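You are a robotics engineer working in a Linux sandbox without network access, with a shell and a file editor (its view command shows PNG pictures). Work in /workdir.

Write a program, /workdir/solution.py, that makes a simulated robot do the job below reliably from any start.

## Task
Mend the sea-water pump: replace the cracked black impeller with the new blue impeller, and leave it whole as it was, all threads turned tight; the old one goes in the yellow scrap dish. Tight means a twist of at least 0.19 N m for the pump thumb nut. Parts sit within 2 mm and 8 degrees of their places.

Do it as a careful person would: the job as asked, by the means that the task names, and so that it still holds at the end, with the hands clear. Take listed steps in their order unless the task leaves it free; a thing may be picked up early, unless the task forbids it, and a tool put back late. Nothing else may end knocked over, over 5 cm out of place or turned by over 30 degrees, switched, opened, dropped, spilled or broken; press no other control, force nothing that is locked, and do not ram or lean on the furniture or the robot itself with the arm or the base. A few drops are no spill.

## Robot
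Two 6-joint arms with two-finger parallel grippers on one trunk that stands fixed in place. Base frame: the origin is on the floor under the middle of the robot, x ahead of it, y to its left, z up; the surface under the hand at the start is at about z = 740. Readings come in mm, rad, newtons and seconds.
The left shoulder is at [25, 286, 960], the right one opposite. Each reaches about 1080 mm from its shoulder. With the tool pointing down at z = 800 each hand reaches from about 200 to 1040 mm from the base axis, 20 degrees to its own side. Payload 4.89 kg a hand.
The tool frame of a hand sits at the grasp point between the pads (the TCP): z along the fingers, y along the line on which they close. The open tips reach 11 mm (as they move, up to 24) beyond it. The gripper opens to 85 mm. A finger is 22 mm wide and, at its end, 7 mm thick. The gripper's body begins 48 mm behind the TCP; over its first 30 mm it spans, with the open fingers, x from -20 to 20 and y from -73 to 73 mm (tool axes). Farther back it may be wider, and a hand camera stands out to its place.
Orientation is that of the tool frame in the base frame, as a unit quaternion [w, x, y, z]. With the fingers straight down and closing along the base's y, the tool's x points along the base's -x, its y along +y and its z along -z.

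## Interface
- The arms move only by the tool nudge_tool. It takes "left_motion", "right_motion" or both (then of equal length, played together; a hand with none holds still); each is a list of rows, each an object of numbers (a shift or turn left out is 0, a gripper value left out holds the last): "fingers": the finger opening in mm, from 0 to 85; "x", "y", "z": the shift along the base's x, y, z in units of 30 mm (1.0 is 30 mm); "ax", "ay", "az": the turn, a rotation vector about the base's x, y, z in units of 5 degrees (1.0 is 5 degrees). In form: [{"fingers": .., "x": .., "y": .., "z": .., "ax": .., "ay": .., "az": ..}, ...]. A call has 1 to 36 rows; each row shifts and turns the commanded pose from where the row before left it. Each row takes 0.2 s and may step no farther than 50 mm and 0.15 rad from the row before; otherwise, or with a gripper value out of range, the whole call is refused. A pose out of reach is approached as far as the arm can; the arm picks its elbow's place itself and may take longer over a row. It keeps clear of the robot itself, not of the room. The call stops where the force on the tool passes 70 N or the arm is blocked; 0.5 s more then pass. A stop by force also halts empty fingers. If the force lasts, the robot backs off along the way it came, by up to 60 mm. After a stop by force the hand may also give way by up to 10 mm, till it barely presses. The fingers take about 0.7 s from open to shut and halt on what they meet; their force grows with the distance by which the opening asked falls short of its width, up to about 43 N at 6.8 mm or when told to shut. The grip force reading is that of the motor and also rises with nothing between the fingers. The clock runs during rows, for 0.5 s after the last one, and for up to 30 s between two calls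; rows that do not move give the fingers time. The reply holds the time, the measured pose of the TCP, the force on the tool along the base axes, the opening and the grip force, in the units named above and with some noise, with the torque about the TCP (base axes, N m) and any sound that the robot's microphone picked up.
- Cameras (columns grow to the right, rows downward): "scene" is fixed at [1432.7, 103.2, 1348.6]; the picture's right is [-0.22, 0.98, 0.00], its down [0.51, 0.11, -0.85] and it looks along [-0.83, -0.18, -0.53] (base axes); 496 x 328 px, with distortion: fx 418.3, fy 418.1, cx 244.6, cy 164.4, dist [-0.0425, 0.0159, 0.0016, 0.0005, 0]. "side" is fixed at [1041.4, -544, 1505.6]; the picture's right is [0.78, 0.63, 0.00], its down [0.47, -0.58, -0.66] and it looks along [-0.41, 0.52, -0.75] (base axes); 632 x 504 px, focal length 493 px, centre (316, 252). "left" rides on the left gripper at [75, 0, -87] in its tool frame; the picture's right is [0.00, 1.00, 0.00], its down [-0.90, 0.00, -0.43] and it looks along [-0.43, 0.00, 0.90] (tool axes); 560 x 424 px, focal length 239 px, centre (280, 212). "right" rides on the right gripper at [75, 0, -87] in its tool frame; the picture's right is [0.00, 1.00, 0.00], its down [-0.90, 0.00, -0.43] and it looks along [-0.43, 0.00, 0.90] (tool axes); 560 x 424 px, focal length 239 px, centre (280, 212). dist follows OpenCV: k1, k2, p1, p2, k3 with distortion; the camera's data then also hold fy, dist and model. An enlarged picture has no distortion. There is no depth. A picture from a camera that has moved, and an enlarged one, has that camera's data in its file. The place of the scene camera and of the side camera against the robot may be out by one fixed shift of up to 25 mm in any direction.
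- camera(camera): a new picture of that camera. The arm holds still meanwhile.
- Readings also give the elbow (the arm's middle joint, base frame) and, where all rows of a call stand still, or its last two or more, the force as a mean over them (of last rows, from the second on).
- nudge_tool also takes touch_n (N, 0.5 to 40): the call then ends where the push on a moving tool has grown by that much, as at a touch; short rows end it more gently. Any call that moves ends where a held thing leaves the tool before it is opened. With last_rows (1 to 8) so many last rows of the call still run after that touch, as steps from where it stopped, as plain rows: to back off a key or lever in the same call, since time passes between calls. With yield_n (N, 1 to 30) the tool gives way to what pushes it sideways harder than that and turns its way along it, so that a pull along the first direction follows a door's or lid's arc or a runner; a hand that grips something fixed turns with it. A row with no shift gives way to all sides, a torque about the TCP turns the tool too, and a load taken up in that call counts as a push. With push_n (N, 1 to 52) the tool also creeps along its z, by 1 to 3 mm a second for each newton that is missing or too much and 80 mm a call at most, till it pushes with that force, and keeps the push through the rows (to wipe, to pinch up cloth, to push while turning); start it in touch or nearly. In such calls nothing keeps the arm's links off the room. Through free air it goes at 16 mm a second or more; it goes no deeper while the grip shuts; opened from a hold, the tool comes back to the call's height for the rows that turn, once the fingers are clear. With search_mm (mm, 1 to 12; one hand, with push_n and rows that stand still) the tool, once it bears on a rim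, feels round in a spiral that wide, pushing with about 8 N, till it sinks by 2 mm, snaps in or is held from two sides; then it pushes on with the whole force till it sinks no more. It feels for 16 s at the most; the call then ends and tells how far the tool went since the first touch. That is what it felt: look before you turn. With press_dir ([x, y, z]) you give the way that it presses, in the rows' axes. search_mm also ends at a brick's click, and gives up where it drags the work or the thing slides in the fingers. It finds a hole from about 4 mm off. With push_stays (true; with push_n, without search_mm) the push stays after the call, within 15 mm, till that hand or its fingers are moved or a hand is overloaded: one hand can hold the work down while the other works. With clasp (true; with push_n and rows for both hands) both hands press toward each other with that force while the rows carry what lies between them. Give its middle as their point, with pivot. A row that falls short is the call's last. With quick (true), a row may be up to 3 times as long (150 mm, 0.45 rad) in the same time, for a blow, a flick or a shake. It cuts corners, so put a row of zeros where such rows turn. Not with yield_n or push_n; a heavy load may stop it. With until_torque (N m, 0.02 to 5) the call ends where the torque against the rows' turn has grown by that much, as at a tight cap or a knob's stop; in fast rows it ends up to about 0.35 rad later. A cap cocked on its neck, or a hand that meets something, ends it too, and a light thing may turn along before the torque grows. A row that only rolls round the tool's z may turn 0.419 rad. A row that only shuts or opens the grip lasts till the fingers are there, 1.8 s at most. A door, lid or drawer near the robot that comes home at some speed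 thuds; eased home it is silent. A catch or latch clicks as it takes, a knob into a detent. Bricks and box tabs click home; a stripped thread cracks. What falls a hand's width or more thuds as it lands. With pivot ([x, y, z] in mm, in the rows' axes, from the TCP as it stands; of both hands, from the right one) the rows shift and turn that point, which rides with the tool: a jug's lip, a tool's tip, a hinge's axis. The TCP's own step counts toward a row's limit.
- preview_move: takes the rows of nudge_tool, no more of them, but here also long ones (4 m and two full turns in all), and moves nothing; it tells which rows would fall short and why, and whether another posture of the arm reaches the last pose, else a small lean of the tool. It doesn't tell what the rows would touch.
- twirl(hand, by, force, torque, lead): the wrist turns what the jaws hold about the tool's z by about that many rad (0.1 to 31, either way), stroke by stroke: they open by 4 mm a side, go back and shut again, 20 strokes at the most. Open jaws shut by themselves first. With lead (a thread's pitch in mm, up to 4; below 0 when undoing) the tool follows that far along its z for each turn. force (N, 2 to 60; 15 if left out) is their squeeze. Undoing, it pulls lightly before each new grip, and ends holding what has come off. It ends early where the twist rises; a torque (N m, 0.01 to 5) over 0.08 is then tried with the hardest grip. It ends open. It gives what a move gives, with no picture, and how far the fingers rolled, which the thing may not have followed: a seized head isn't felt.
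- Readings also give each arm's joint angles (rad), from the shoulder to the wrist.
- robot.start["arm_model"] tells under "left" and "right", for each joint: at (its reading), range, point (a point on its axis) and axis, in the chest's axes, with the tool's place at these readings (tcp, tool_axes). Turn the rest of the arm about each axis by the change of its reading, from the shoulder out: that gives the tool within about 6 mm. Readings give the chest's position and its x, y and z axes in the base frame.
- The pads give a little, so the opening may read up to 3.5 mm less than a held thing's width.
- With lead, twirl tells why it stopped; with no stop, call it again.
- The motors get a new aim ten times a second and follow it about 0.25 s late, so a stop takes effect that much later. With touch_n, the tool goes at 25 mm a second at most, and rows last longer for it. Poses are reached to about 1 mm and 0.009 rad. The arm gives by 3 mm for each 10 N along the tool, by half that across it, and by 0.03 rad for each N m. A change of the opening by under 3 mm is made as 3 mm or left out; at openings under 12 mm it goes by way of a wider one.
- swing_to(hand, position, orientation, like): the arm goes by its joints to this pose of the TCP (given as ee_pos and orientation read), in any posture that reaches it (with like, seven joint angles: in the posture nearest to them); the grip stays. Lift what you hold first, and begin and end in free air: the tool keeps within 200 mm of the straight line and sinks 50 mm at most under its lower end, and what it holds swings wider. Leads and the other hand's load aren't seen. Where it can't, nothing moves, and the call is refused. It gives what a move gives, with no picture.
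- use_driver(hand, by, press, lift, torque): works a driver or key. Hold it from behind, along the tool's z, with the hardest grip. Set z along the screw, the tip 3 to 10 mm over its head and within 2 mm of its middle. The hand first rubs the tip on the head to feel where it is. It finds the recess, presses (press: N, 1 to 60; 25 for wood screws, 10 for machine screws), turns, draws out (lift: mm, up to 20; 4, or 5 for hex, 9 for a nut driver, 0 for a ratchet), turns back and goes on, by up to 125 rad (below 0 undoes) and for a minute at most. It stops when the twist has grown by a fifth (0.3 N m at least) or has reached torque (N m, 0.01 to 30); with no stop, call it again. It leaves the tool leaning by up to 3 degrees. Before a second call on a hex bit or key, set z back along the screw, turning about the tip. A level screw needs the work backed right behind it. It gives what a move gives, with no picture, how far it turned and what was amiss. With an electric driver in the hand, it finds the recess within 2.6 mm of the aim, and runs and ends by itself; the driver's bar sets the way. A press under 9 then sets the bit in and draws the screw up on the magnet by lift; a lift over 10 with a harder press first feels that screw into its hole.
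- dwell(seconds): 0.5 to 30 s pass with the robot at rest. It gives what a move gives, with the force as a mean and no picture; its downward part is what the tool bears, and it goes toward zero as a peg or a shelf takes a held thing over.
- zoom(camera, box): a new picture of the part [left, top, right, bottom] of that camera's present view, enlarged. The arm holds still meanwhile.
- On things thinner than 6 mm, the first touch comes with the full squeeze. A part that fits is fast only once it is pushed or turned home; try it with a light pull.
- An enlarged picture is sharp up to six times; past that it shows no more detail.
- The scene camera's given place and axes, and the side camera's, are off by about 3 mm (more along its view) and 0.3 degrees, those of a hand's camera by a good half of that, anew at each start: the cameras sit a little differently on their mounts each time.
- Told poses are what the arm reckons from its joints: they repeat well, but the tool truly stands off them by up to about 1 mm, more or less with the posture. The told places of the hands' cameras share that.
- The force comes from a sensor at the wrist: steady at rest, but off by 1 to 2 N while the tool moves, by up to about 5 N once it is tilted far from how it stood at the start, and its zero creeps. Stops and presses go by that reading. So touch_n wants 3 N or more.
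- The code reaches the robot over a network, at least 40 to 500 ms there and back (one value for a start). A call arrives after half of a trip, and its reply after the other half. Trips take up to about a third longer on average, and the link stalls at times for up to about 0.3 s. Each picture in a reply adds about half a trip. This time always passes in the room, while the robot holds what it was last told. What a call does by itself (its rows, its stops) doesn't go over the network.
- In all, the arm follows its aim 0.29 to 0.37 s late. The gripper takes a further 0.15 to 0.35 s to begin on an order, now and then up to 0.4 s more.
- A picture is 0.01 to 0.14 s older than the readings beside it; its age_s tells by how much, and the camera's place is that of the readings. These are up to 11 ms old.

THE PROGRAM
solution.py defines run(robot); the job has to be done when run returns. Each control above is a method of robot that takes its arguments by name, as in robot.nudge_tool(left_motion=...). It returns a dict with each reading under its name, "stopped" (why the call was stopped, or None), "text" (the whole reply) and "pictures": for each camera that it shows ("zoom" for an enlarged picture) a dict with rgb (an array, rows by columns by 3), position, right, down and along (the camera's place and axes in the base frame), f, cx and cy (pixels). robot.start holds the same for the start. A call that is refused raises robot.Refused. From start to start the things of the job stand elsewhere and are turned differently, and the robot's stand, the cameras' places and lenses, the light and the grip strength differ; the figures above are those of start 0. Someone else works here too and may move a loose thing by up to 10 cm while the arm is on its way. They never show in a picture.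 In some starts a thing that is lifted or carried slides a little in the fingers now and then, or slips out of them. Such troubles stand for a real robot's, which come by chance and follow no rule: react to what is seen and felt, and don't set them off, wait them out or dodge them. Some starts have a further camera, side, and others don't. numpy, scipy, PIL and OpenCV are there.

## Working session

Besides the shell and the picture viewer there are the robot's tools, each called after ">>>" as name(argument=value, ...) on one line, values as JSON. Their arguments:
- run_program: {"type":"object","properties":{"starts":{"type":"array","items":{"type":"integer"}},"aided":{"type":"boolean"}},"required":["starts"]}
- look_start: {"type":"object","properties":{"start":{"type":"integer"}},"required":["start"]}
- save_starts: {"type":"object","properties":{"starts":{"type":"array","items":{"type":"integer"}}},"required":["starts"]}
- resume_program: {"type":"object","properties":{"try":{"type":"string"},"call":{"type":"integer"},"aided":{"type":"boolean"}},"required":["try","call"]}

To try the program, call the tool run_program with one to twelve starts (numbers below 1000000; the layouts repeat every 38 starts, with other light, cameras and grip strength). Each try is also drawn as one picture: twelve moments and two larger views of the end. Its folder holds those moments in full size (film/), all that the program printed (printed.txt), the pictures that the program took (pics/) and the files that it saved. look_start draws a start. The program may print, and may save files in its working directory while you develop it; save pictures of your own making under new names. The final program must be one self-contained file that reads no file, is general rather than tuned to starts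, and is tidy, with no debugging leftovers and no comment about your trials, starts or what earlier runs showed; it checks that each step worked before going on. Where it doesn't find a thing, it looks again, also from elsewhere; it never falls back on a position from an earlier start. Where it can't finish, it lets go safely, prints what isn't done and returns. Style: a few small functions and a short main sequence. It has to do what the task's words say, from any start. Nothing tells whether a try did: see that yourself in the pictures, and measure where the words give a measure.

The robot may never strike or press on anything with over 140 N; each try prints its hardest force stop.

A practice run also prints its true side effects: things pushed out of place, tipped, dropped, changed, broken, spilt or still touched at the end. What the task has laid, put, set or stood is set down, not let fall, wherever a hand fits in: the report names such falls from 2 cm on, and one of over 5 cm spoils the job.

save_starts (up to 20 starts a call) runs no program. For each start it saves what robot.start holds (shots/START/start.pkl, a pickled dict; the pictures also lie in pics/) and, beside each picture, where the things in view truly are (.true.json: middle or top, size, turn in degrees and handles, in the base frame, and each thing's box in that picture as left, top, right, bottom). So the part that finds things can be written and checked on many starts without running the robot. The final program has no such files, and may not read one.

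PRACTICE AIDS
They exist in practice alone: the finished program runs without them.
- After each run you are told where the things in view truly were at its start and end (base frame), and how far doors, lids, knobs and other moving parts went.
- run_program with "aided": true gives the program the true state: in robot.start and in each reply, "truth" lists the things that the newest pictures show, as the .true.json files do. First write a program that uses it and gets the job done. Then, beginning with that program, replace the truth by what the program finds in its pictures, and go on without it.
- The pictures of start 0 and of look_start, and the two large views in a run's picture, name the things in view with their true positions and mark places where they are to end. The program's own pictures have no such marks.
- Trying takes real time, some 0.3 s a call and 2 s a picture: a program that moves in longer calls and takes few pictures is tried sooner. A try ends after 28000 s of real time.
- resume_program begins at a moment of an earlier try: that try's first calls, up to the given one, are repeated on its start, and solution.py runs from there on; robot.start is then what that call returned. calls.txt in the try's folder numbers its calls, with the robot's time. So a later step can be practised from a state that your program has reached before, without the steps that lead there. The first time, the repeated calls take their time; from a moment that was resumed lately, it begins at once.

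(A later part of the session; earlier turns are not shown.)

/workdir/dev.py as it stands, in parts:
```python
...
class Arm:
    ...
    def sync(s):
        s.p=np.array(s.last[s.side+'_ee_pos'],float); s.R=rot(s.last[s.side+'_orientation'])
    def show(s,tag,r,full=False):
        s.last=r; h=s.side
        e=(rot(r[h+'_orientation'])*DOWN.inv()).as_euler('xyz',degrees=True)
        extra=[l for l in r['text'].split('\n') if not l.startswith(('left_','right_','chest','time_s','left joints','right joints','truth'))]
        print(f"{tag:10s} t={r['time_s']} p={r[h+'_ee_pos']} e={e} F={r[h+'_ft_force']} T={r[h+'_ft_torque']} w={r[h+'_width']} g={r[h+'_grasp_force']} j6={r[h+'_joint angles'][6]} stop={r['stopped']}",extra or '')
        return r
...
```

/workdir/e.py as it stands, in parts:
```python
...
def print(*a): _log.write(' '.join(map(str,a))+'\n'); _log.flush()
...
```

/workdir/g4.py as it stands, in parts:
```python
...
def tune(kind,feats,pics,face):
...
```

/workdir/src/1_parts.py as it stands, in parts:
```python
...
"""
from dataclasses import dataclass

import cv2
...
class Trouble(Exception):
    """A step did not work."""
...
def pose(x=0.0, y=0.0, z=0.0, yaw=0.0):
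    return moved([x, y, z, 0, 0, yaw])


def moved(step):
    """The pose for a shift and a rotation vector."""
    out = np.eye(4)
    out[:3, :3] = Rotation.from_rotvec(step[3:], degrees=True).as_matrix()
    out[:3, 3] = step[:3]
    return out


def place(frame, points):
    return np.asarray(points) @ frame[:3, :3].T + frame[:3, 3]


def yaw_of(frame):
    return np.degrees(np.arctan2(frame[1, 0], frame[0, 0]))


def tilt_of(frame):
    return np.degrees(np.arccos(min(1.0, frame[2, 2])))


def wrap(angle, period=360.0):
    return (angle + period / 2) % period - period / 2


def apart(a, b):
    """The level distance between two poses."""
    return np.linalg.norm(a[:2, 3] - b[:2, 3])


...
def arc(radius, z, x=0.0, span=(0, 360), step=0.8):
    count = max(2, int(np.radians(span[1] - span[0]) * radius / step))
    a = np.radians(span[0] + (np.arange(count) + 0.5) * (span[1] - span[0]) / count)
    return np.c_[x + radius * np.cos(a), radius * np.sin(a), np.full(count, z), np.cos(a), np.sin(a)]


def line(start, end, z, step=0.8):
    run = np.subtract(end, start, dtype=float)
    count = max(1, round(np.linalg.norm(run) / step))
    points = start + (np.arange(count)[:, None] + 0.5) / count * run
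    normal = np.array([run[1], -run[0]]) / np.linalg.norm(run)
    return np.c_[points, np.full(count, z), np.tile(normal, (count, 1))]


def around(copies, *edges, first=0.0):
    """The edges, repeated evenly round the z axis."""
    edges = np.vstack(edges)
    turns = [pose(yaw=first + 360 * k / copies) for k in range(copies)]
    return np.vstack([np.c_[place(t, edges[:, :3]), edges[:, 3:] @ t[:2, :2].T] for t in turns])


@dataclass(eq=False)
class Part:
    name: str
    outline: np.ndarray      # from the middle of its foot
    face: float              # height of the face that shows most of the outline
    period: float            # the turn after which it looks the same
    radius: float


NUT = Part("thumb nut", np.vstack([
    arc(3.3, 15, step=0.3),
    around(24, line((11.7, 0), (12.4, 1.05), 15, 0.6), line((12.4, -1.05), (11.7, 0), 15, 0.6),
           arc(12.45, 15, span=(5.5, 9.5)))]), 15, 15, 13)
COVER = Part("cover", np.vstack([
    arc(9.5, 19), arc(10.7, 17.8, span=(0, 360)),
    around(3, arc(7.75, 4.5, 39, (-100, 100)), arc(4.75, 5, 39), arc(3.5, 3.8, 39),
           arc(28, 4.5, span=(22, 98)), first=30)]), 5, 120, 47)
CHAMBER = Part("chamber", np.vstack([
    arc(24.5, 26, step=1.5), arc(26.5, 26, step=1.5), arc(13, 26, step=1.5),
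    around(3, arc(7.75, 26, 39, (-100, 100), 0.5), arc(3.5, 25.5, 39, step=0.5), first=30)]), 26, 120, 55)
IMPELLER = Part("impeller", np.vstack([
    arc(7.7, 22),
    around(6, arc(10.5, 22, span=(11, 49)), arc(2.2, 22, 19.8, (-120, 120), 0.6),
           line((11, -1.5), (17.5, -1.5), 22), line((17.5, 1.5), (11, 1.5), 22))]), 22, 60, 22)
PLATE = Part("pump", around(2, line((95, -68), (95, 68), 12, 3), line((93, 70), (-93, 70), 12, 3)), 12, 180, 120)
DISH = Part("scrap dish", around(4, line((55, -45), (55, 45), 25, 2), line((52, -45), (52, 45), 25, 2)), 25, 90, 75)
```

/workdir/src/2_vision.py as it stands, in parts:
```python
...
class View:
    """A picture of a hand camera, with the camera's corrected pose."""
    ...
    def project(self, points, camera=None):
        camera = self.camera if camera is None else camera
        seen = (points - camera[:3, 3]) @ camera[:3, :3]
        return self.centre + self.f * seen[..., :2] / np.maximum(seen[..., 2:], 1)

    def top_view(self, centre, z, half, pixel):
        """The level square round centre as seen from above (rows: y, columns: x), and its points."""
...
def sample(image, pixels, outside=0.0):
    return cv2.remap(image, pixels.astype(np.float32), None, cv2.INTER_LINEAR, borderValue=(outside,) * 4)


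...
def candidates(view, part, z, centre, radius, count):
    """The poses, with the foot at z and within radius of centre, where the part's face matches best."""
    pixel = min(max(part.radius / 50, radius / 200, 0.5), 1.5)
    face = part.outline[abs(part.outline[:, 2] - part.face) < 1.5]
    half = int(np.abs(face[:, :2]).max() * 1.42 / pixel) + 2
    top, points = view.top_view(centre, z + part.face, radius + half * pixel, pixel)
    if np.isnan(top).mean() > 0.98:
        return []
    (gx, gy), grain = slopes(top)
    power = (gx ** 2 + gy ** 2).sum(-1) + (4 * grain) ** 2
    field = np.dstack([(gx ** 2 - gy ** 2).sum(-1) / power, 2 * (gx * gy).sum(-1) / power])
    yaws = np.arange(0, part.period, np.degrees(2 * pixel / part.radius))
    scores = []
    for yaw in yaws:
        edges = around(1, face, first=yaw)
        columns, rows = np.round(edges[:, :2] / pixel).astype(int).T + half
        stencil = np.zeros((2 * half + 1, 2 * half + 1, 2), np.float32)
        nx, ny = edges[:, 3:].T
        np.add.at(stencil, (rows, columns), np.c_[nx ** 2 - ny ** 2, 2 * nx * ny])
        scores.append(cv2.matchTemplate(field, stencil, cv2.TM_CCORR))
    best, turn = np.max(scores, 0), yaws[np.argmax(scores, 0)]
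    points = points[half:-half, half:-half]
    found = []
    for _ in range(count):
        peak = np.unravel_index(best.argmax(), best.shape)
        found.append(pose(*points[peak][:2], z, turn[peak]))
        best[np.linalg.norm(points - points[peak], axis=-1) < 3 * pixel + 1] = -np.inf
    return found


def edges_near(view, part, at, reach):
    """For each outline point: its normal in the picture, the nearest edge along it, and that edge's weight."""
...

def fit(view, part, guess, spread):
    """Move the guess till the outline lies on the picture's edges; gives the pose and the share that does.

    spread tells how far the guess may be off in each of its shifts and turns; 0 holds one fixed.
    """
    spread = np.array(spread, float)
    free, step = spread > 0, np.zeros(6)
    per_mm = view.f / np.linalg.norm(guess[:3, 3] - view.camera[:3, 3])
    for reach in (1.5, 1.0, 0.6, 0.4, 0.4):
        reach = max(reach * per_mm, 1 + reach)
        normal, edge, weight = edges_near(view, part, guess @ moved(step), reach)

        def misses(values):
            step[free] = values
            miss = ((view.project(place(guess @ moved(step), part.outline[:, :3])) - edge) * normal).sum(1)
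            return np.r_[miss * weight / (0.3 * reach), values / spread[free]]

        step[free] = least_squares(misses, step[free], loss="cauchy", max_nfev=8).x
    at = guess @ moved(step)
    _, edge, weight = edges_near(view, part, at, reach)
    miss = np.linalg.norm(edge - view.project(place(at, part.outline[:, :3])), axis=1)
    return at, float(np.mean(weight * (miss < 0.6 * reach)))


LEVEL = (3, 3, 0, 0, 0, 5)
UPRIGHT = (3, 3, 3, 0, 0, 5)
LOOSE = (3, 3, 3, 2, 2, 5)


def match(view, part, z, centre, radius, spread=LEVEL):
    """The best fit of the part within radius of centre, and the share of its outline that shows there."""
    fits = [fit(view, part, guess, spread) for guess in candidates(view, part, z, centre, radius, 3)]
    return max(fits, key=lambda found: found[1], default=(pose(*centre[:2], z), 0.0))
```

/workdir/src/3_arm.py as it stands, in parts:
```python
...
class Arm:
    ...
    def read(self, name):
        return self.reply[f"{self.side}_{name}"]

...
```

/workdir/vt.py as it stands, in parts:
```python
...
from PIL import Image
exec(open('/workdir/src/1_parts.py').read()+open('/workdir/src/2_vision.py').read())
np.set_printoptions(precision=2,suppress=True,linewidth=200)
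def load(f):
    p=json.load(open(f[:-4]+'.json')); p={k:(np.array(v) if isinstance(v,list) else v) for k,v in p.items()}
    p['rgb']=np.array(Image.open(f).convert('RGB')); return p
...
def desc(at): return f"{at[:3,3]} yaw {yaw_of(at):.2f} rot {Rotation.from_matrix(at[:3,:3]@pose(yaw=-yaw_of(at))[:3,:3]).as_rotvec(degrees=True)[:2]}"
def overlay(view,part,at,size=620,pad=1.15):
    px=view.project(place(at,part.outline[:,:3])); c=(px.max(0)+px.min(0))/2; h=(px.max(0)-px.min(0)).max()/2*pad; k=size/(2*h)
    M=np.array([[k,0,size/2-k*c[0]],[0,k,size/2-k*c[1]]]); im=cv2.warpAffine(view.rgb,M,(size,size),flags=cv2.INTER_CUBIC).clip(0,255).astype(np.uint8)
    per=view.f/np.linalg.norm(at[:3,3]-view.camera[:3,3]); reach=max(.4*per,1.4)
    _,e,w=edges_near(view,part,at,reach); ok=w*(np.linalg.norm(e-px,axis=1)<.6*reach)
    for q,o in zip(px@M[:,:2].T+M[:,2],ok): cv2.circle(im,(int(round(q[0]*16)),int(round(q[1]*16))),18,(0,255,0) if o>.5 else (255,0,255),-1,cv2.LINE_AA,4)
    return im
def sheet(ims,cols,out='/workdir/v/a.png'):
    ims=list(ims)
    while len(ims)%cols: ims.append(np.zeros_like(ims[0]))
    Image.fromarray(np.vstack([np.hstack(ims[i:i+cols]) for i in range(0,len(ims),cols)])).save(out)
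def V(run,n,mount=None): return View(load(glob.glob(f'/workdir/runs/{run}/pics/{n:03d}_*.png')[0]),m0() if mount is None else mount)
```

>>> run_program(starts=[0,3], aided=true)

```text
start 0: the program ran to its end; ended at 107 s after 86 calls; force stops 0; side effects: none; picture: runs/017_start0/film.png
truly, at the start (base frame, mm): new blue impeller middle [637.0, 30.0, 760.0], turned 3.0 degrees; pump chamber middle [795.0, -104.0, 808.0], turned 180.0 degrees; pump cover middle [795.0, -104.0, 830.0], turned 180.0 degrees; pump thumb nut middle [795.0, -134.0, 833.0], turned 180.0 degrees; pump thumb nut middle [829.0, -76.0, 833.0], turned 180.0 degrees; pump thumb nut middle [761.0, -76.0, 833.0], turned 180.0 degrees; yellow scrap dish inside top [495.0, -90.0, 753.0], turned 180.0 degrees; pump leaflet middle [833.0, -377.0, 873.0], turned 179.0 degrees; yellow scrap dish middle [495.0, -90.0, 761.0], turned 180.0 degrees; pump pedestal middle [795.0, -95.0, 793.0], turned 180.0 degrees
truly, at the end (base frame, mm): new blue impeller middle [637.0, 30.0, 760.0], turned 3.0 degrees; pump chamber middle [795.0, -104.0, 808.0], turned 180.0 degrees; pump cover middle [795.0, -104.0, 830.0], turned 180.0 degrees; pump thumb nut middle [795.0, -134.0, 833.0], turned 180.0 degrees; pump thumb nut middle [829.0, -76.0, 833.0], turned 180.0 degrees; pump thumb nut middle [761.0, -76.0, 833.0], turned 180.0 degrees; yellow scrap dish inside top [495.0, -90.0, 753.0], turned 180.0 degrees; yellow scrap dish middle [495.0, -90.0, 761.0], turned 180.0 degrees; pump pedestal middle [795.0, -95.0, 793.0], turned 180.0 degrees; pump kit board middle [795.0, -70.0, 744.0], turned 180.0 degrees; pump leaflet middle [833.0, -377.0, 873.0], turned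 179.0 degrees

start 3: the program ran to its end; ended at 89 s after 86 calls; force stops 0; side effects: none; picture: runs/017_start3/film.png
truly, at the start (base frame, mm): new blue impeller middle [642.0, 16.0, 760.0], turned 49.0 degrees; pump chamber middle [795.0, -54.0, 808.0], turned 180.0 degrees; pump cover middle [795.0, -54.0, 830.0], turned 180.0 degrees; pump thumb nut middle [795.0, -84.0, 833.0], turned 180.0 degrees; pump thumb nut middle [829.0, -26.0, 833.0], turned 180.0 degrees; pump thumb nut middle [761.0, -26.0, 833.0], turned 180.0 degrees; yellow scrap dish inside top [495.0, -40.0, 753.0], turned 180.0 degrees; pump leaflet middle [762.0, -314.0, 873.0], turned -178.0 degrees; pump pedestal middle [795.0, -45.0, 793.0], turned 180.0 degrees; yellow scrap dish middle [495.0, -40.0, 761.0], turned 180.0 degrees; pump kit board middle [795.0, -20.0, 744.0], turned 180.0 degrees
truly, at the end (base frame, mm): new blue impeller middle [642.0, 16.0, 760.0], turned 49.0 degrees; pump chamber middle [795.0, -54.0, 808.0], turned 180.0 degrees; pump cover middle [795.0, -54.0, 830.0], turned 180.0 degrees; pump thumb nut middle [795.0, -84.0, 833.0], turned 180.0 degrees; pump thumb nut middle [829.0, -26.0, 833.0], turned 180.0 degrees; pump thumb nut middle [761.0, -26.0, 833.0], turned 180.0 degrees; yellow scrap dish inside top [495.0, -40.0, 753.0], turned 180.0 degrees; yellow scrap dish middle [495.0, -40.0, 761.0], turned 180.0 degrees; pump pedestal middle [795.0, -45.0, 793.0], turned 180.0 degrees; pump kit board middle [795.0, -20.0, 744.0], turned 180.0 degrees; pump leaflet middle [762.0, -314.0, 873.0], turned -178.0 degrees
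```

```bash
cd /workdir && for s in 0 3; do grep mount runs/017_start$s/log.txt; grep open runs/017_start$s/log.txt | sed 's/  */ /g'; grep sync runs/017_start$s/log.txt | sed 's/  */ /g'; done
```

```text
mount [0.0001, 0.9018, 0.4323, -74.5918, 0.9999, -0.0016, 0.0032, -0.4012, 0.0037, 0.4323, -0.9018, 87.0096]
mount [-0.0004, 0.9038, 0.4281, -73.8556, 0.9999, 0.0016, -0.0022, 0.335, -0.0025, 0.4282, -0.9037, 87.7949]
mount [-0.0014, 0.9025, 0.4306, -74.5481, 1.0, 0.0014, 0.0002, 0.1604, -0.0004, 0.4307, -0.9025, 86.8536]
mount [-0.0004, 0.9036, 0.4284, -73.9314, 1.0, 0.0012, -0.0016, 0.4835, -0.002, 0.4284, -0.9037, 87.3445]
mount [-0.0005, 0.9027, 0.4302, -74.4541, 0.9999, 0.0004, 0.0004, 0.0282, 0.0003, 0.4302, -0.9027, 87.3979]
open [ 0.11 -0.52 -0.9 -0.11 -0. 0.07] [ 0.31 -0.62 -0.2 -0.12 0.11 0.07] [ 0.32 -0.72 -0.9 -0.12 0.11 0.07] [ 0.12 -0.72 -0.4 -0.11 -0. 0.07]
open [-0.11 -0.29 -0.5 -0.34 -0.23 -0.12] [-0.41 -0.2 -0.1 -0.34 -0.23 -0.12] [-0.11 -0.29 0.2 -0.34 -0.12 -0.12] [-0.2 -0.39 0.3 -0.34 -0.23 -0.12]
open [ 0.28 -0.02 -0.1 0.23 -0.46 -0.48] [ 0.18 0.48 0.2 0.11 -0.34 -0.48] [ 0.48 0.28 -0.1 0.23 -0.34 -0.48] [ 0.48 0.18 -0.2 0.11 -0.34 -0.48]
open [ 0.04 0.25 0.8 0.35 0.34 -0.28] [ 0.24 0.24 -0.4 0.23 0.46 -0.28] [ 0.34 0.24 -0.2 0.23 0.34 -0.28] [ 0.14 0.15 -0.4 0.23 0.46 -0.28]
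open [-0.58 0.05 -0.4 0.11 -0.12 -0.1 ] [-0.48 -0.35 -0.6 -0. -0.11 -0.1 ] [-0.58 -0.35 -0.9 0.11 -0.12 -0.1 ] [-0.68 -0.35 -0.8 0.11 -0.12 -0.1 ]
open [-0.79 -0.15 -0.6 0.24 -0.45 -0.1 ] [-0.59 -0.34 -0.3 0.35 -0.45 -0.1 ] [-0.69 -0.35 -0.4 0.35 -0.34 -0.1 ] [-0.39 -0.24 -0.1 0.24 -0.45 -0.1 ]
open [-0.25 -0.32 0.5 -0.35 -0.23 0.04] [-0.34 -0.02 0.9 -0.35 -0.23 0.16] [-0.05 -0.22 0.4 -0.23 -0.23 0.16] [-0.34 -0.12 0.2 -0.23 -0.23 0.16]
open [-0.92 0.41 -0.4 0.24 0.34 -0.19] [-0.51 0.59 0. 0.23 0.22 -0.19] [-0.71 0.5 -0.1 0.23 0.22 -0.19] [-0.8 0.7 -0.2 0.23 0.22 -0.19]
sync [-0.4 0.43 0.4 -0.34 -0. -0.03] [-0.29 -0.56 -0.4 0.34 0.23 -0.03] [ 0.69 0.74 0.8 -0.23 -0. -0.03] [-0.1 -0.16 -0.2 0.34 0.12 -0.03]
sync [ 0.29 -0.44 0.2 -0. 0.23 0.47] [-0.21 0.36 -0.4 0.11 0.23 0.01] [-0.51 0.15 0.7 -0.34 -0.35 0.01] [-0. -0.54 -0.1 0.11 0.23 0.01]
sync [-0.08 -0.48 -0.1 0.11 0.12 0.19] [ 0.01 0.03 0.7 0.12 -0.11 -0.38] [ 0.02 -0.17 -0.7 -0.57 -0.24 0.19] [-0.1 0.52 0.1 0.12 -0.11 0.19]
sync [-0.74 0.43 -0.2 -0. -0. -0.17] [ 0.26 0.12 -0.2 0.23 0.11 -0.17] [ 0.16 0.02 -0.2 -0.34 -0.11 0.29] [ 0.26 0.12 0.8 0.23 -0. -0.17]
sync [ 0.73 0.13 0.2 -0.34 0.23 0.2 ] [-0.57 0.16 0.4 0.22 -0.35 -0.37] [0.74 0.33 0.3 0.12 0.23 0.2 ] [-0.18 -0.55 -0.6 -0.46 0.12 0.2 ]
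sync [-0.46 0.9 0.3 0.34 -0.24 -0.11] [ 0.29 -0.52 -0.5 -0.34 0.24 -0.22] [-0.1 -0.21 0.4 0.34 -0.24 0.47] [ 0.23 0.68 -0.8 0.24 0.34 -0.11]
sync [-0.52 -0.61 0.4 0.12 0.11 0.31] [ 0.3 0.78 0.3 0.11 -0.34 -0.26] [-0.22 -0.51 0.1 0.12 0.11 0.31] [ 0.98 -0.23 0. -0.46 0. -0.26]
sync [ 0.23 -0.12 0.4 0.23 0.22 0.12] [-0.28 -0.2 -0.2 0.23 0.22 0.12] [-0.07 -0.1 -0.4 -0.24 -0.45 0.12] [ 0.23 -0.02 0.3 0.23 0.22 0.12]
mount [0.0015, 0.9023, 0.4311, -74.5375, 1.0, -0.0016, 0.0001, -0.7508, 0.0007, 0.4311, -0.9023, 86.9535]
mount [-0.0003, 0.9035, 0.4284, -74.4524, 1.0, 0.0002, 0.0005, -0.7692, 0.0004, 0.4283, -0.9036, 87.7995]
mount [0.0009, 0.9027, 0.4305, -73.9156, 1.0, -0.0012, 0.0004, -0.4982, 0.0009, 0.4304, -0.9026, 87.4039]
mount [-0.0007, 0.9032, 0.4293, -74.3194, 1.0, 0.0006, 0.0003, -0.9203, -0.0, 0.4293, -0.9032, 87.5502]
mount [0.0009, 0.9031, 0.4295, -74.1728, 1.0, -0.001, 0.0002, -0.6192, 0.0005, 0.4295, -0.903, 87.2512]
open [0.68 0.2 0.3 0.23 0.12 0.19] [ 0.49 -0.01 -0.5 0.22 0.23 0.07] [ 0.6 -0.11 -0.5 0.22 0.23 0.07] [ 0.39 -0.01 -0.2 0.34 0.12 0.07]
open [-0.01 0.11 -0.1 -0.34 -0.12 -0.35] [-0.11 0.11 -0.2 -0.34 -0. -0.35] [ 0.09 0.01 -0.8 -0.34 -0. -0.35] [-0.11 0.11 -0.6 -0.34 -0. -0.35]
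open [ 0.08 -0.02 0. 0.23 -0.11 -0.25] [ 0.28 0.08 -0.1 0.11 0. -0.25] [ 0.38 0.18 -0.1 0.11 -0.11 -0.25] [ 0.58 0.18 0.1 0.11 -0.11 -0.25]
open [ 0.33 -0.26 0.3 -0.11 0.23 0.06] [ 0.23 -0.35 -0.6 -0.23 0.35 0.06] [ 0.03 -0.15 0.1 -0.11 0.34 -0.05] [-0.27 -0.45 0.1 -0.11 0.34 -0.05]
open [-0.48 -0.25 -0.4 -0.23 0.34 0.24] [-0.48 -0.15 0. -0.23 0.34 0.24] [-0.38 -0.25 0.2 -0.23 0.34 0.24] [-0.28 -0.16 0.4 -0.23 0.34 0.24]
open [ 0.3 0.08 -0.3 -0.11 -0. -0.1 ] [ 0.5 0.19 -0.3 -0.12 0.11 -0.1 ] [ 0.49 0.39 -0.6 -0.12 0.11 -0.1 ] [ 0.39 0.29 -0.3 -0.12 0.11 -0.1 ]
open [-0.64 -0.12 0. -0. -0.34 0.04] [-0.64 -0.12 -0.7 -0. -0.23 0.04] [-0.64 -0.02 -0.5 -0. -0.23 0.04] [-0.25 -0.22 -0.3 -0. -0.34 0.04]
open [-0.02 0.27 -0.4 -0.23 0. -0.08] [ 0.27 -0.04 -0.1 -0.23 -0.11 -0.19] [-0.03 0.07 -0.5 -0.23 -0.11 -0.19] [ 0.06 -0.14 -0.2 -0.23 -0.11 -0.19]
sync [-0.11 0.64 1.1 0. -0.11 0.54] [ 0.5 -0.06 -1. 0.23 0.46 -0.03] [-0.4 -0.17 0.9 0. -0.11 0.09] [-0.1 -0.06 0.3 0. -0.11 0.09]
sync [ 0.09 0.26 0.6 -0.12 0.11 0.12] [ 0.09 0.06 0.2 -0. 0.11 -0.34] [-0.4 -0.65 0.1 -0. 0.11 0.24] [ 0.29 0.26 -0.3 0. -0. 0.24]
sync [ 0.63 -0.76 -0.2 0.12 -0.11 -0.04] [-0.3 0.62 0.5 -0.34 -0. -0.04] [ 0.32 -0.47 -0.1 0.12 -0.11 -0.04] [-0.2 0.72 -0.4 0.12 -0.11 -0.04]
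sync [-0.14 0.32 -0.5 -0. -0.23 0.06] [-0.04 0.22 0.2 0.11 -0.23 0.06] [-0.24 -0.57 0.2 0.23 0.23 -0.4 ] [ 0.86 0.02 -0.2 -0.34 -0.11 0.17]
sync [ 0.44 0.54 0.9 -0.11 0.35 -0.14] [-0.09 -0.65 -0.3 0.46 0.22 0.32] [-0.16 0.25 -0.3 -0.35 -0.11 -0.26] [ 0.03 -0.15 0.5 0.11 -0.23 0.32]
sync [ 0.54 0.77 -0.1 -0. -0.11 -0.11] [ 0.09 -0.42 -0.2 0. -0. 0.35] [ 0.53 0.57 0.2 -0. -0.11 -0.11] [-0.1 -0.31 -0.1 0.24 0.45 -0.22]
sync [ 0.49 -0.02 0.3 0.23 -0.35 0.2 ] [ 0.09 0.19 -0.1 -0.23 0.35 -0.38] [ 0.09 0.29 -0.1 0.34 -0. 0.31] [-0.52 -0.61 -0.1 -0.23 -0.11 -0.15]
sync [ 0.03 -0.11 0.5 -0.24 -0.34 0.24] [-0.06 0.2 -0.1 0.01 0.23 -0.22] [-0.07 -0. -0.8 0.01 0.34 -0.22] [-0.26 0.3 0.7 0.34 -0.35 0.24]
```

```bash
cd /workdir && cat > g5.py <<'EOF'
from vt import *
import pickle
R={k:[] for k in ('plate','mat','imp','dish','table')}
for i in range(38):
    s=pickle.load(open(f'shots/{i}/start.pkl','rb')); th={}
    for f in glob.glob(f'shots/{i}/pics/*.true.json'):
        for t in json.load(open(f))['things']: th[t['name']]=t
    c=np.array(th['pump chamber']['centre'])+[0,9,0]; c[2]=749
    for side in ('left','right'):
        v=View(s['pictures'][side],np.eye(4))
        def bs(p):
            px=v.project(np.array(p,float))
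            if (px<0).any() or (px>[559,423]).any(): return
            col=sample(v.rgb,px[None])[0]
            if np.median(col.sum(1))<130: return
            return float(np.median(col[:,2]/col.sum(1)))
        m=np.array(th['new blue impeller']['centre'])+[0,0,11]
        for k,p in (('plate',c+[[-80,-40,12],[-80,40,12],[-70,-50,12]]),('mat',c+[[-170,-60,0],[-150,-30,0]]),('dish',c+[[-300,5,4],[-290,15,4]]),('table',c+[[-300,-170,-9]]),('imp',m+arc(9.1,0,step=5)[:,:3])):
            b=bs(p)
            if b is not None: R[k].append(b)
for k,x in R.items(): print(k,len(x),np.percentile(x,[0,5,25,50,75,95,100]).round(3).tolist())
EOF
python3 g5.py
cat > g6.py <<'EOF'
exec(open('g4.py').read().split('F=(0,360)')[0])
F=(0,360)
tune([(4.42,26),(12.9,25.6),(24.95,25.9),(26.8,25.9),(8,25.35),(3.38,24.8),(28.5,25.25)],[('sink',39,F,3),('win',0,F,1),('rin',0,F,1),('rout',0,F,1),('ear',39,(-100,100),3),('hole',39,F,3),('body',0,(20,100),3)],
  [('008_start0',158,844,(795,-95)),('008_start0',165,749,(765,35)),('012_start0',227,844,(796,-94)),('007_start0',139,795,(795,-95)),('007_start0',141,795,(795,-95)),('007_start0',144,795,(795,-95)),('012_start0',241,795,(795,-95))],26)
for run,n,part,z,c in [('007_start0',51,NUT,749,(665,-185)),('007_start0',48,NUT,749,(665,-185)),('007_start0',86,NUT,749,(620,-185)),('007_start0',84,NUT,749,(620,-185)),('007_start0',118,NUT,749,(575,-185)),('007_start0',116,NUT,749,(575,-185)),
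   ('007_start0',13,NUT,826,(761,-75)),('007_start0',13,NUT,826,(795,-134)),('007_start0',13,NUT,826,(829,-75)),('007_start0',6,NUT,826,(761,-75)),('007_start0',6,NUT,826,(795,-134)),('007_start0',6,NUT,826,(829,-75)),
   ('008_start0',198,IMPELLER,749,(637,30)),('008_start0',200,IMPELLER,749,(637,30)),('008_start0',171,IMPELLER,795,(795,-95)),('008_start0',169,IMPELLER,795,(795,-95)),('012_start0',218,IMPELLER,795,(795,-95))]:
    v=V(run,n); at,q=match(v,part,z,c,10,UPRIGHT); print(run,n,part.name,desc(at),round(q,2),v.f)
EOF
python3 g6.py
```

```text
plate 74 [0.324, 0.434, 0.441, 0.454, 0.463, 0.472, 0.489]
mat 76 [0.322, 0.327, 0.337, 0.346, 0.354, 0.365, 0.373]
imp 73 [0.383, 0.456, 0.472, 0.481, 0.496, 0.515, 0.528]
dish 75 [0.037, 0.05, 0.067, 0.107, 0.135, 0.16, 0.199]
table 55 [0.225, 0.227, 0.237, 0.244, 0.251, 0.263, 0.269]
('008_start0', 158) [795.76 -95.25 843.86] yaw 0.03 rot [-0.14 -0.17]
('008_start0', 165) [765.77  34.34 748.95] yaw 0.08 rot [ 0.12 -0.  ]
('012_start0', 227) [797.1  -95.36 843.67] yaw -0.03 rot [-0.07 -0.23]
('007_start0', 139) [795.29 -94.33 795.89] yaw 120.07 rot [0.34 0.  ]
('007_start0', 141) [795.45 -94.4  795.29] yaw 0.05 rot [0.35 0.18]
('007_start0', 144) [795.46 -94.92 795.34] yaw -0.02 rot [-0.35 -0.04]
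('012_start0', 241) [795.93 -94.63 795.05] yaw 0.10 rot [0.26 0.01]
sink [ 4.41 26.  ] [0.75 0.59 0.78 0.69 0.51 0.64 0.63]
win [12.88 25.42] [0.47 0.79 0.56 0.95 0.88 0.89 0.81]
rin [24.93 25.89] [0.72 0.63 0.7  0.77 0.97 0.7  0.78]
rout [26.8 25.9] [0.94 0.92 0.91 0.81 0.97 0.71 0.89]
ear [ 8.   25.28] [0.75 0.67 0.74 0.8  0.35 0.75 0.78]
hole [ 3.38 24.75] [0.81 0.91 0.85 0.21 0.25 0.23 0.15]
body [28.49 25.16] [0.66 0.78 0.6  0.89 0.77 0.85 0.88]
007_start0 51 thumb nut [ 667.3  -184.32  748.24] yaw 4.20 rot [0. 0.] 0.74 1057.8
007_start0 48 thumb nut [ 666.86 -184.49  748.64] yaw 4.23 rot [0. 0.] 0.89 1181.1
007_start0 86 thumb nut [ 620.95 -185.4   748.19] yaw 2.94 rot [0. 0.] 0.75 1052.3
007_start0 84 thumb nut [ 620.9  -185.49  748.58] yaw 3.07 rot [0. 0.] 0.88 1178.5
007_start0 118 thumb nut [ 575.41 -184.99  748.26] yaw 0.95 rot [0. 0.] 0.74 1057.8
007_start0 116 thumb nut [ 575.26 -184.97  748.53] yaw 1.07 rot [0. 0.] 0.88 1187.4
007_start0 13 thumb nut [761.51 -74.76 825.69] yaw 12.82 rot [0. 0.] 0.86 551.8
007_start0 13 thumb nut [ 795.44 -133.45  825.5 ] yaw 12.83 rot [0. 0.] 0.84 551.8
007_start0 13 thumb nut [829.11 -74.79 825.89] yaw 12.77 rot [0. 0.] 0.9 551.8
007_start0 6 thumb nut [761.42 -74.34 825.4 ] yaw 12.84 rot [0. 0.] 0.78 551.3
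007_start0 6 thumb nut [ 795.31 -132.96  825.15] yaw 12.80 rot [0. 0.] 0.83 551.3
007_start0 6 thumb nut [829.18 -74.52 825.65] yaw -2.03 rot [0. 0.] 0.81 551.3
008_start0 198 impeller [636.93  30.23 749.71] yaw 2.88 rot [0. 0.] 0.95 1007.3
008_start0 200 impeller [637.11  30.47 749.63] yaw 2.93 rot [0. 0.] 0.97 888.8
008_start0 171 impeller [795.08 -94.53 795.74] yaw 59.97 rot [0. 0.] 0.81 1038.3
008_start0 169 impeller [795.17 -94.67 795.3 ] yaw 59.92 rot [0. 0.] 0.67 678.9
012_start0 218 impeller [795.84 -95.23 795.85] yaw 1.33 rot [0. 0.] 0.86 791.1
```

```bash
cd /workdir && python3 - <<'EOF'
s=open('src/1_parts.py').read()
i=s.index('@dataclass(eq=False)')
s=s[:i]+'''@dataclass(eq=False)
class Part:
    """A kind of thing. Its origin is the middle of its foot."""
    name: str
    outline: np.ndarray
    face: float                 # the height of the face that shows most of the outline
    period: float               # the turn after which it looks the same
    radius: float
    colour: tuple               # a ring on that face, and the least and most share of blue on it
    hold: np.ndarray = None     # the hand's pose on it
    fingers: tuple = None       # the opening to go round it, the one asked to hold it, and its width
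    soft: bool = False


NUT = Part("thumb nut", np.vstack([
    arc(3.3, 15, step=0.3),
    around(24, line((11.66, 0), (12.36, 1.05), 15, 0.6), line((12.36, -1.05), (11.66, 0), 15, 0.6),
           arc(12.41, 15, span=(5.5, 9.5)))]),
    15, 15, 13, (8, 0.25, 0.42), pose(z=27.5), (35, 17, 24.4))
COVER = Part("cover", np.vstack([
    arc(9, 18.85), arc(10.5, 17.35),
    around(3, arc(8, 4.4, 39, (-100, 100)), arc(4.47, 5, 39), arc(3.4, 3.9, 39),
           arc(27.85, 5, span=(20, 100)), first=30)]),
    5, 120, 47, (22, 0, 0.29), pose(z=33), (33, 13, 20.8))
CHAMBER = Part("chamber", np.vstack([
    arc(12.9, 25.4, step=1.2), arc(24.95, 25.9, step=2), arc(26.8, 25.9, step=1.2),
    around(3, arc(8, 25.3, 39, (-100, 100)), arc(4.4, 26, 39), arc(3.4, 24.75, 39),
           arc(28.5, 25.2, span=(20, 100), step=2), first=30)]),
    26, 120, 55, (19, 0, 0.29), pose(0, -9.4, 24.5), (85, 60, 75.6))
VANES = np.vstack([
    arc(7.73, 22),
    around(6, arc(10.54, 22, span=(11, 49)), arc(2.2, 22, 19.88, (-120, 120), 0.6),
           line((11, -1.5), (17.5, -1.5), 22), line((17.5, 1.5), (11, 1.5), 22))])
OLD_IMPELLER = Part("old impeller", VANES, 22, 60, 22, (9.1, 0, 0.42), pose(z=28.5, yaw=90), (52, 36, 44.1))
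NEW_IMPELLER = Part("new impeller", VANES, 22, 60, 22, (9.1, 0.42, 1), pose(z=28, yaw=90), (52, 39, 39), soft=True)
PLATE = Part("pump", around(2, line((95, -68), (95, 68), 12, 3), line((93, 70), (-93, 70), 12, 3)),
             12, 180, 118, (62, 0.39, 1))
DISH = Part("scrap dish", around(4, line((55, -42), (55, 42), 25, 2), line((52, -42), (52, 42), 25, 2)),
            25, 90, 75, (30, 0, 0.23))

'''
open('src/1_parts.py','w').write(s)
s=open('src/2_vision.py').read()
i=s.index('def fit(view')
s=s[:i]+'''def fit(view, part, guess, spread):
    """Move the guess till the outline lies on the picture's edges; gives the pose and the share that does.

    spread tells how far the guess may be off in each of its shifts and turns; 0 holds one fixed.
    """
    def pixels(step):
        return view.project(place(guess @ moved(step), part.outline[:, :3]))

    per_mm = view.f / np.linalg.norm(guess[:3, 3] - view.camera[:3, 3])
    step, prior = np.zeros(6), np.diag(1 / np.maximum(spread, 1e-4) ** 2)
    for reach in (1.5, 1.1, 0.8, 0.6, 0.4, 0.4):
        reach = max(reach * per_mm, 1 + reach)
        normal, edge, weight = edges_near(view, part, guess @ moved(step), reach)
        here = pixels(step)
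        rates = np.column_stack([((pixels(step + 0.01 * unit) - here) * normal).sum(1) / 0.01 for unit in np.eye(6)])
        start, gap = step, ((edge - here) * normal).sum(1)
        for _ in range(6):
            miss = gap - rates @ (step - start)
            trust = weight * 100 / len(gap) / (miss ** 2 + (0.3 * reach) ** 2)
            step = step + np.linalg.solve(rates.T * trust @ rates + prior, rates.T @ (trust * miss) - prior @ step)
    at = guess @ moved(step)
    _, edge, weight = edges_near(view, part, at, reach)
    return at, float(np.mean(weight * (np.linalg.norm(edge - pixels(step), axis=1) < 0.6 * reach)))


def blue_share(rgb):
    return rgb[..., 2] / (rgb.sum(-1) + 1)


def has_colour(view, part, at):
    ring, least, most = part.colour
    shares = blue_share(sample(view.rgb, view.project(place(at, arc(ring, part.face)[:, :3]))[None], np.nan))
    return np.mean((shares >= least) & (shares <= most)) > 0.4


LEVEL = (3, 3, 0, 0, 0, 5)
UPRIGHT = (3, 3, 3, 0, 0, 5)
GRIPPED = (2, 2, 1, 1.5, 1.5, 3)


def match(view, part, levels, centre, radius, spread=LEVEL):
    """The best fit of the part, standing at one of the levels near centre, and the share of it that shows."""
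    fits = [fit(view, part, guess, spread) for z in levels for guess in candidates(view, part, z, centre, radius, 3)]
    fits = [(at, share) for at, share in fits if has_colour(view, part, at)]
    return max(fits, key=lambda found: found[1], default=(None, 0.0))

'''
s=s.replace("pixel = min(max(part.radius / 50, radius / 200, 0.5), 1.5)","pixel = max(part.radius / 60, min(radius / 100, part.radius / 14), 0.4)")
open('src/2_vision.py','w').write(s)
EOF
cat > src/3_arm.py <<'EOF'

# ---------------------------------------------------------------- the arm

FLIP = moved([0, 0, 0, 0, 180, 0])      # from the tool's frame to the hand's, whose z points up
WRIST_RANGE = 160                       # either way
WRIST_OFFSET = 133                      # of the hand from the plane of its arm, inwards
FINEST = np.array([1.15] * 3 + [0.52] * 3)      # the smallest shifts and turns that the arm makes


def roll(angle, step=23.5):
    """Rows that turn the hand about its axis; above 0 is the way that undoes a nut."""
    count = int(np.ceil(abs(angle) / step))
    return [{"az": float(angle / count / 5)} for _ in range(count)]


def gap(start, end):
    """The shift and the rotation vector from one pose to another, in the base's axes."""
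    turn = Rotation.from_matrix(end[:3, :3] @ start[:3, :3].T)
    return np.r_[end[:3, 3] - start[:3, 3], turn.as_rotvec(degrees=True)]


def shifted(at, step):
    """The pose after a shift and a turn on the spot, in the base's axes."""
    out = moved(step) @ at
    out[:3, 3] = at[:3, 3] + step[:3]
    return out


class Arm:
    """One arm, used with the fingers pointing down."""
    KEYS = ("x", "y", "z", "ax", "ay", "az")
    UNITS = np.array([30, 30, 30, 5, 5, 5])

    def __init__(self, robot, side):
        self.robot, self.side = robot, side
        self.reply = dict(robot.start)
        self.base = np.array(robot.start["arm_model"][side]["point"][0][:2])
        self.aim = self.hand            # the commanded pose
        self.mount = np.eye(4)          # the correction to the camera's told pose
        self.whole = View(robot.start["pictures"][side], self.mount)
        self.camera = np.linalg.inv(self.hand) @ self.whole.told

    def read(self, name):
        return self.reply[f"{self.side}_{name}"]

    @property
    def hand(self):
        tool = pose(*self.read("ee_pos"))
        tool[:3, :3] = Rotation.from_quat(np.roll(self.read("orientation"), -1)).as_matrix()
        return tool @ FLIP

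    def distance(self, points):
        return np.linalg.norm(np.asarray(points)[..., :2] - self.base, axis=-1)

    def heading(self, at):
        """The hand's yaw at this place with the wrist in the middle of its range."""
        x, y = at[:2, 3] - self.base
        return np.degrees(np.arctan2(y, x) + np.sign(self.base[1]) * np.arcsin(WRIST_OFFSET / np.hypot(x, y)))

    def wrist(self, at):
        return wrap(yaw_of(at) - self.heading(at))

    def play(self, rows, **options):
        """Run the rows; gives the reason if they did not run to their end."""
        for first in range(0, len(rows), 36):
            batch = rows[first:first + 36]
            self.reply.update(self.robot.nudge_tool(**{f"{self.side}_motion": batch}, **options))
            if self.reply["stopped"] or "out of reach" in self.reply["text"]:
                self.aim = self.hand
                return self.reply["stopped"] or "out of reach"
            for row in batch:
                self.aim = shifted(self.aim, self.UNITS * [row.get(key, 0) for key in self.KEYS])
        return None

    def move(self, target, step=45, fingers=None, **options):
        """Go straight to the target, in rows of this step; a large turn is made first, on the spot."""
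        turn = self.heading(target) + self.wrist(target) - self.heading(self.aim) - self.wrist(self.aim)
        turn = turn if abs(turn) > 45 else 0
        way = gap(self.aim @ pose(yaw=turn), target)
        count = int(max(np.linalg.norm(way[:3]) / step, np.linalg.norm(way[3:]) / 8)) + 1
        rows = roll(turn) + [dict(zip(self.KEYS, (way / self.UNITS / count).tolist()))] * count
        if fingers is not None:
            rows[0] = {**rows[0], "fingers": fingers}
        return self.play(rows, **options)

    def trim(self, target):
        """Take note of what the hand is off a target that it went to, so that later moves make up for it."""
        self.aim = shifted(target, np.round(gap(target, self.hand) / FINEST / 1.1) * FINEST)

    def rise(self, z, **options):
        return self.move(pose(*self.aim[:2, 3], z, yaw_of(self.aim)), **options)

    def grip(self, opening):
        self.play([{"fingers": opening}])

    def look(self, at=None, radius=0.0):
        """A picture of the hand's camera, enlarged to the circle of this radius round a point if one is given."""
        if at is None:
            self.reply.update(self.robot.camera(camera=self.side))
            return View(self.reply["pictures"][self.side], self.mount)
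        pixels = self.whole.project(arc(radius, 0)[:, :3] + at, self.hand @ self.camera)
        size = np.array(self.whole.rgb.shape[1::-1])
        half = size / 2 * np.clip((np.ptp(pixels, axis=0) / size).max(), 1 / 6, 0.95)
        middle = np.clip((pixels.max(0) + pixels.min(0)) / 2, half, size - half)
        self.reply.update(self.robot.zoom(camera=self.side, box=np.r_[middle - half, middle + half].round(1).tolist()))
        return View(self.reply["pictures"]["zoom"], self.mount)

EOF
cat > src/4_job.py <<'EOF'

# ---------------------------------------------------------------- the job

TABLE, MAT, PLATE_TOP, DISH_FLOOR = 740.0, 749.0, 761.0, 753.0
CLEAR = 890.0           # the hand's height at which what it holds clears the pump
REACH = 896.0           # from the arm's base, at that height
STUDS = (150, 270, 30)  # their directions from the pump's axis
STUD_CIRCLE = 39.0
NUT_TURNS = 6.2         # from the start of the thread to the seat, at 1 mm a turn
TWIST = 0.3             # N m; the nuts are turned this tight
SEEN = 0.4              # the share of an outline that has to show


@dataclass(eq=False)
class Item:
    """One loose part of the pump."""
    part: Part
    seat: np.ndarray            # its place, in the pump's frame
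    entry: float                # how far over that it first meets the studs or the shaft
    at: np.ndarray = None       # where it lies; None while it is on its seat
    held: np.ndarray = None     # its pose in the hand


class Job:
    """The steps of the repair, and what is known of the things."""

    def __init__(self, robot):
        self.arms = {side: Arm(robot, side) for side in ("left", "right")}
        self.arm = self.arms["right"]
        self.pump = None                # the pose of the pump: on the mat, under its axis
        self.plate_offset = np.eye(4)   # from where its plate appears to where its studs are
        self.home = None                # where the pump stood, if it had to be pulled closer
        self.nuts = [Item(NUT, pose(yaw=angle) @ pose(STUD_CIRCLE, 0, 77, -angle), 11) for angle in STUDS]
        self.cover = Item(COVER, pose(z=72), 16)
        self.chamber = Item(CHAMBER, pose(z=46), 42)
        self.old = Item(OLD_IMPELLER, pose(z=46), 22)
        self.new = Item(NEW_IMPELLER, pose(z=46), 22)
        self.spots = {}                 # where each item is laid aside

    # ------------------------------------------------------------ getting about

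    def travel(self, target, fingers=None, step=45):
        """Go up, across and down to the target."""
        arm = self.arm
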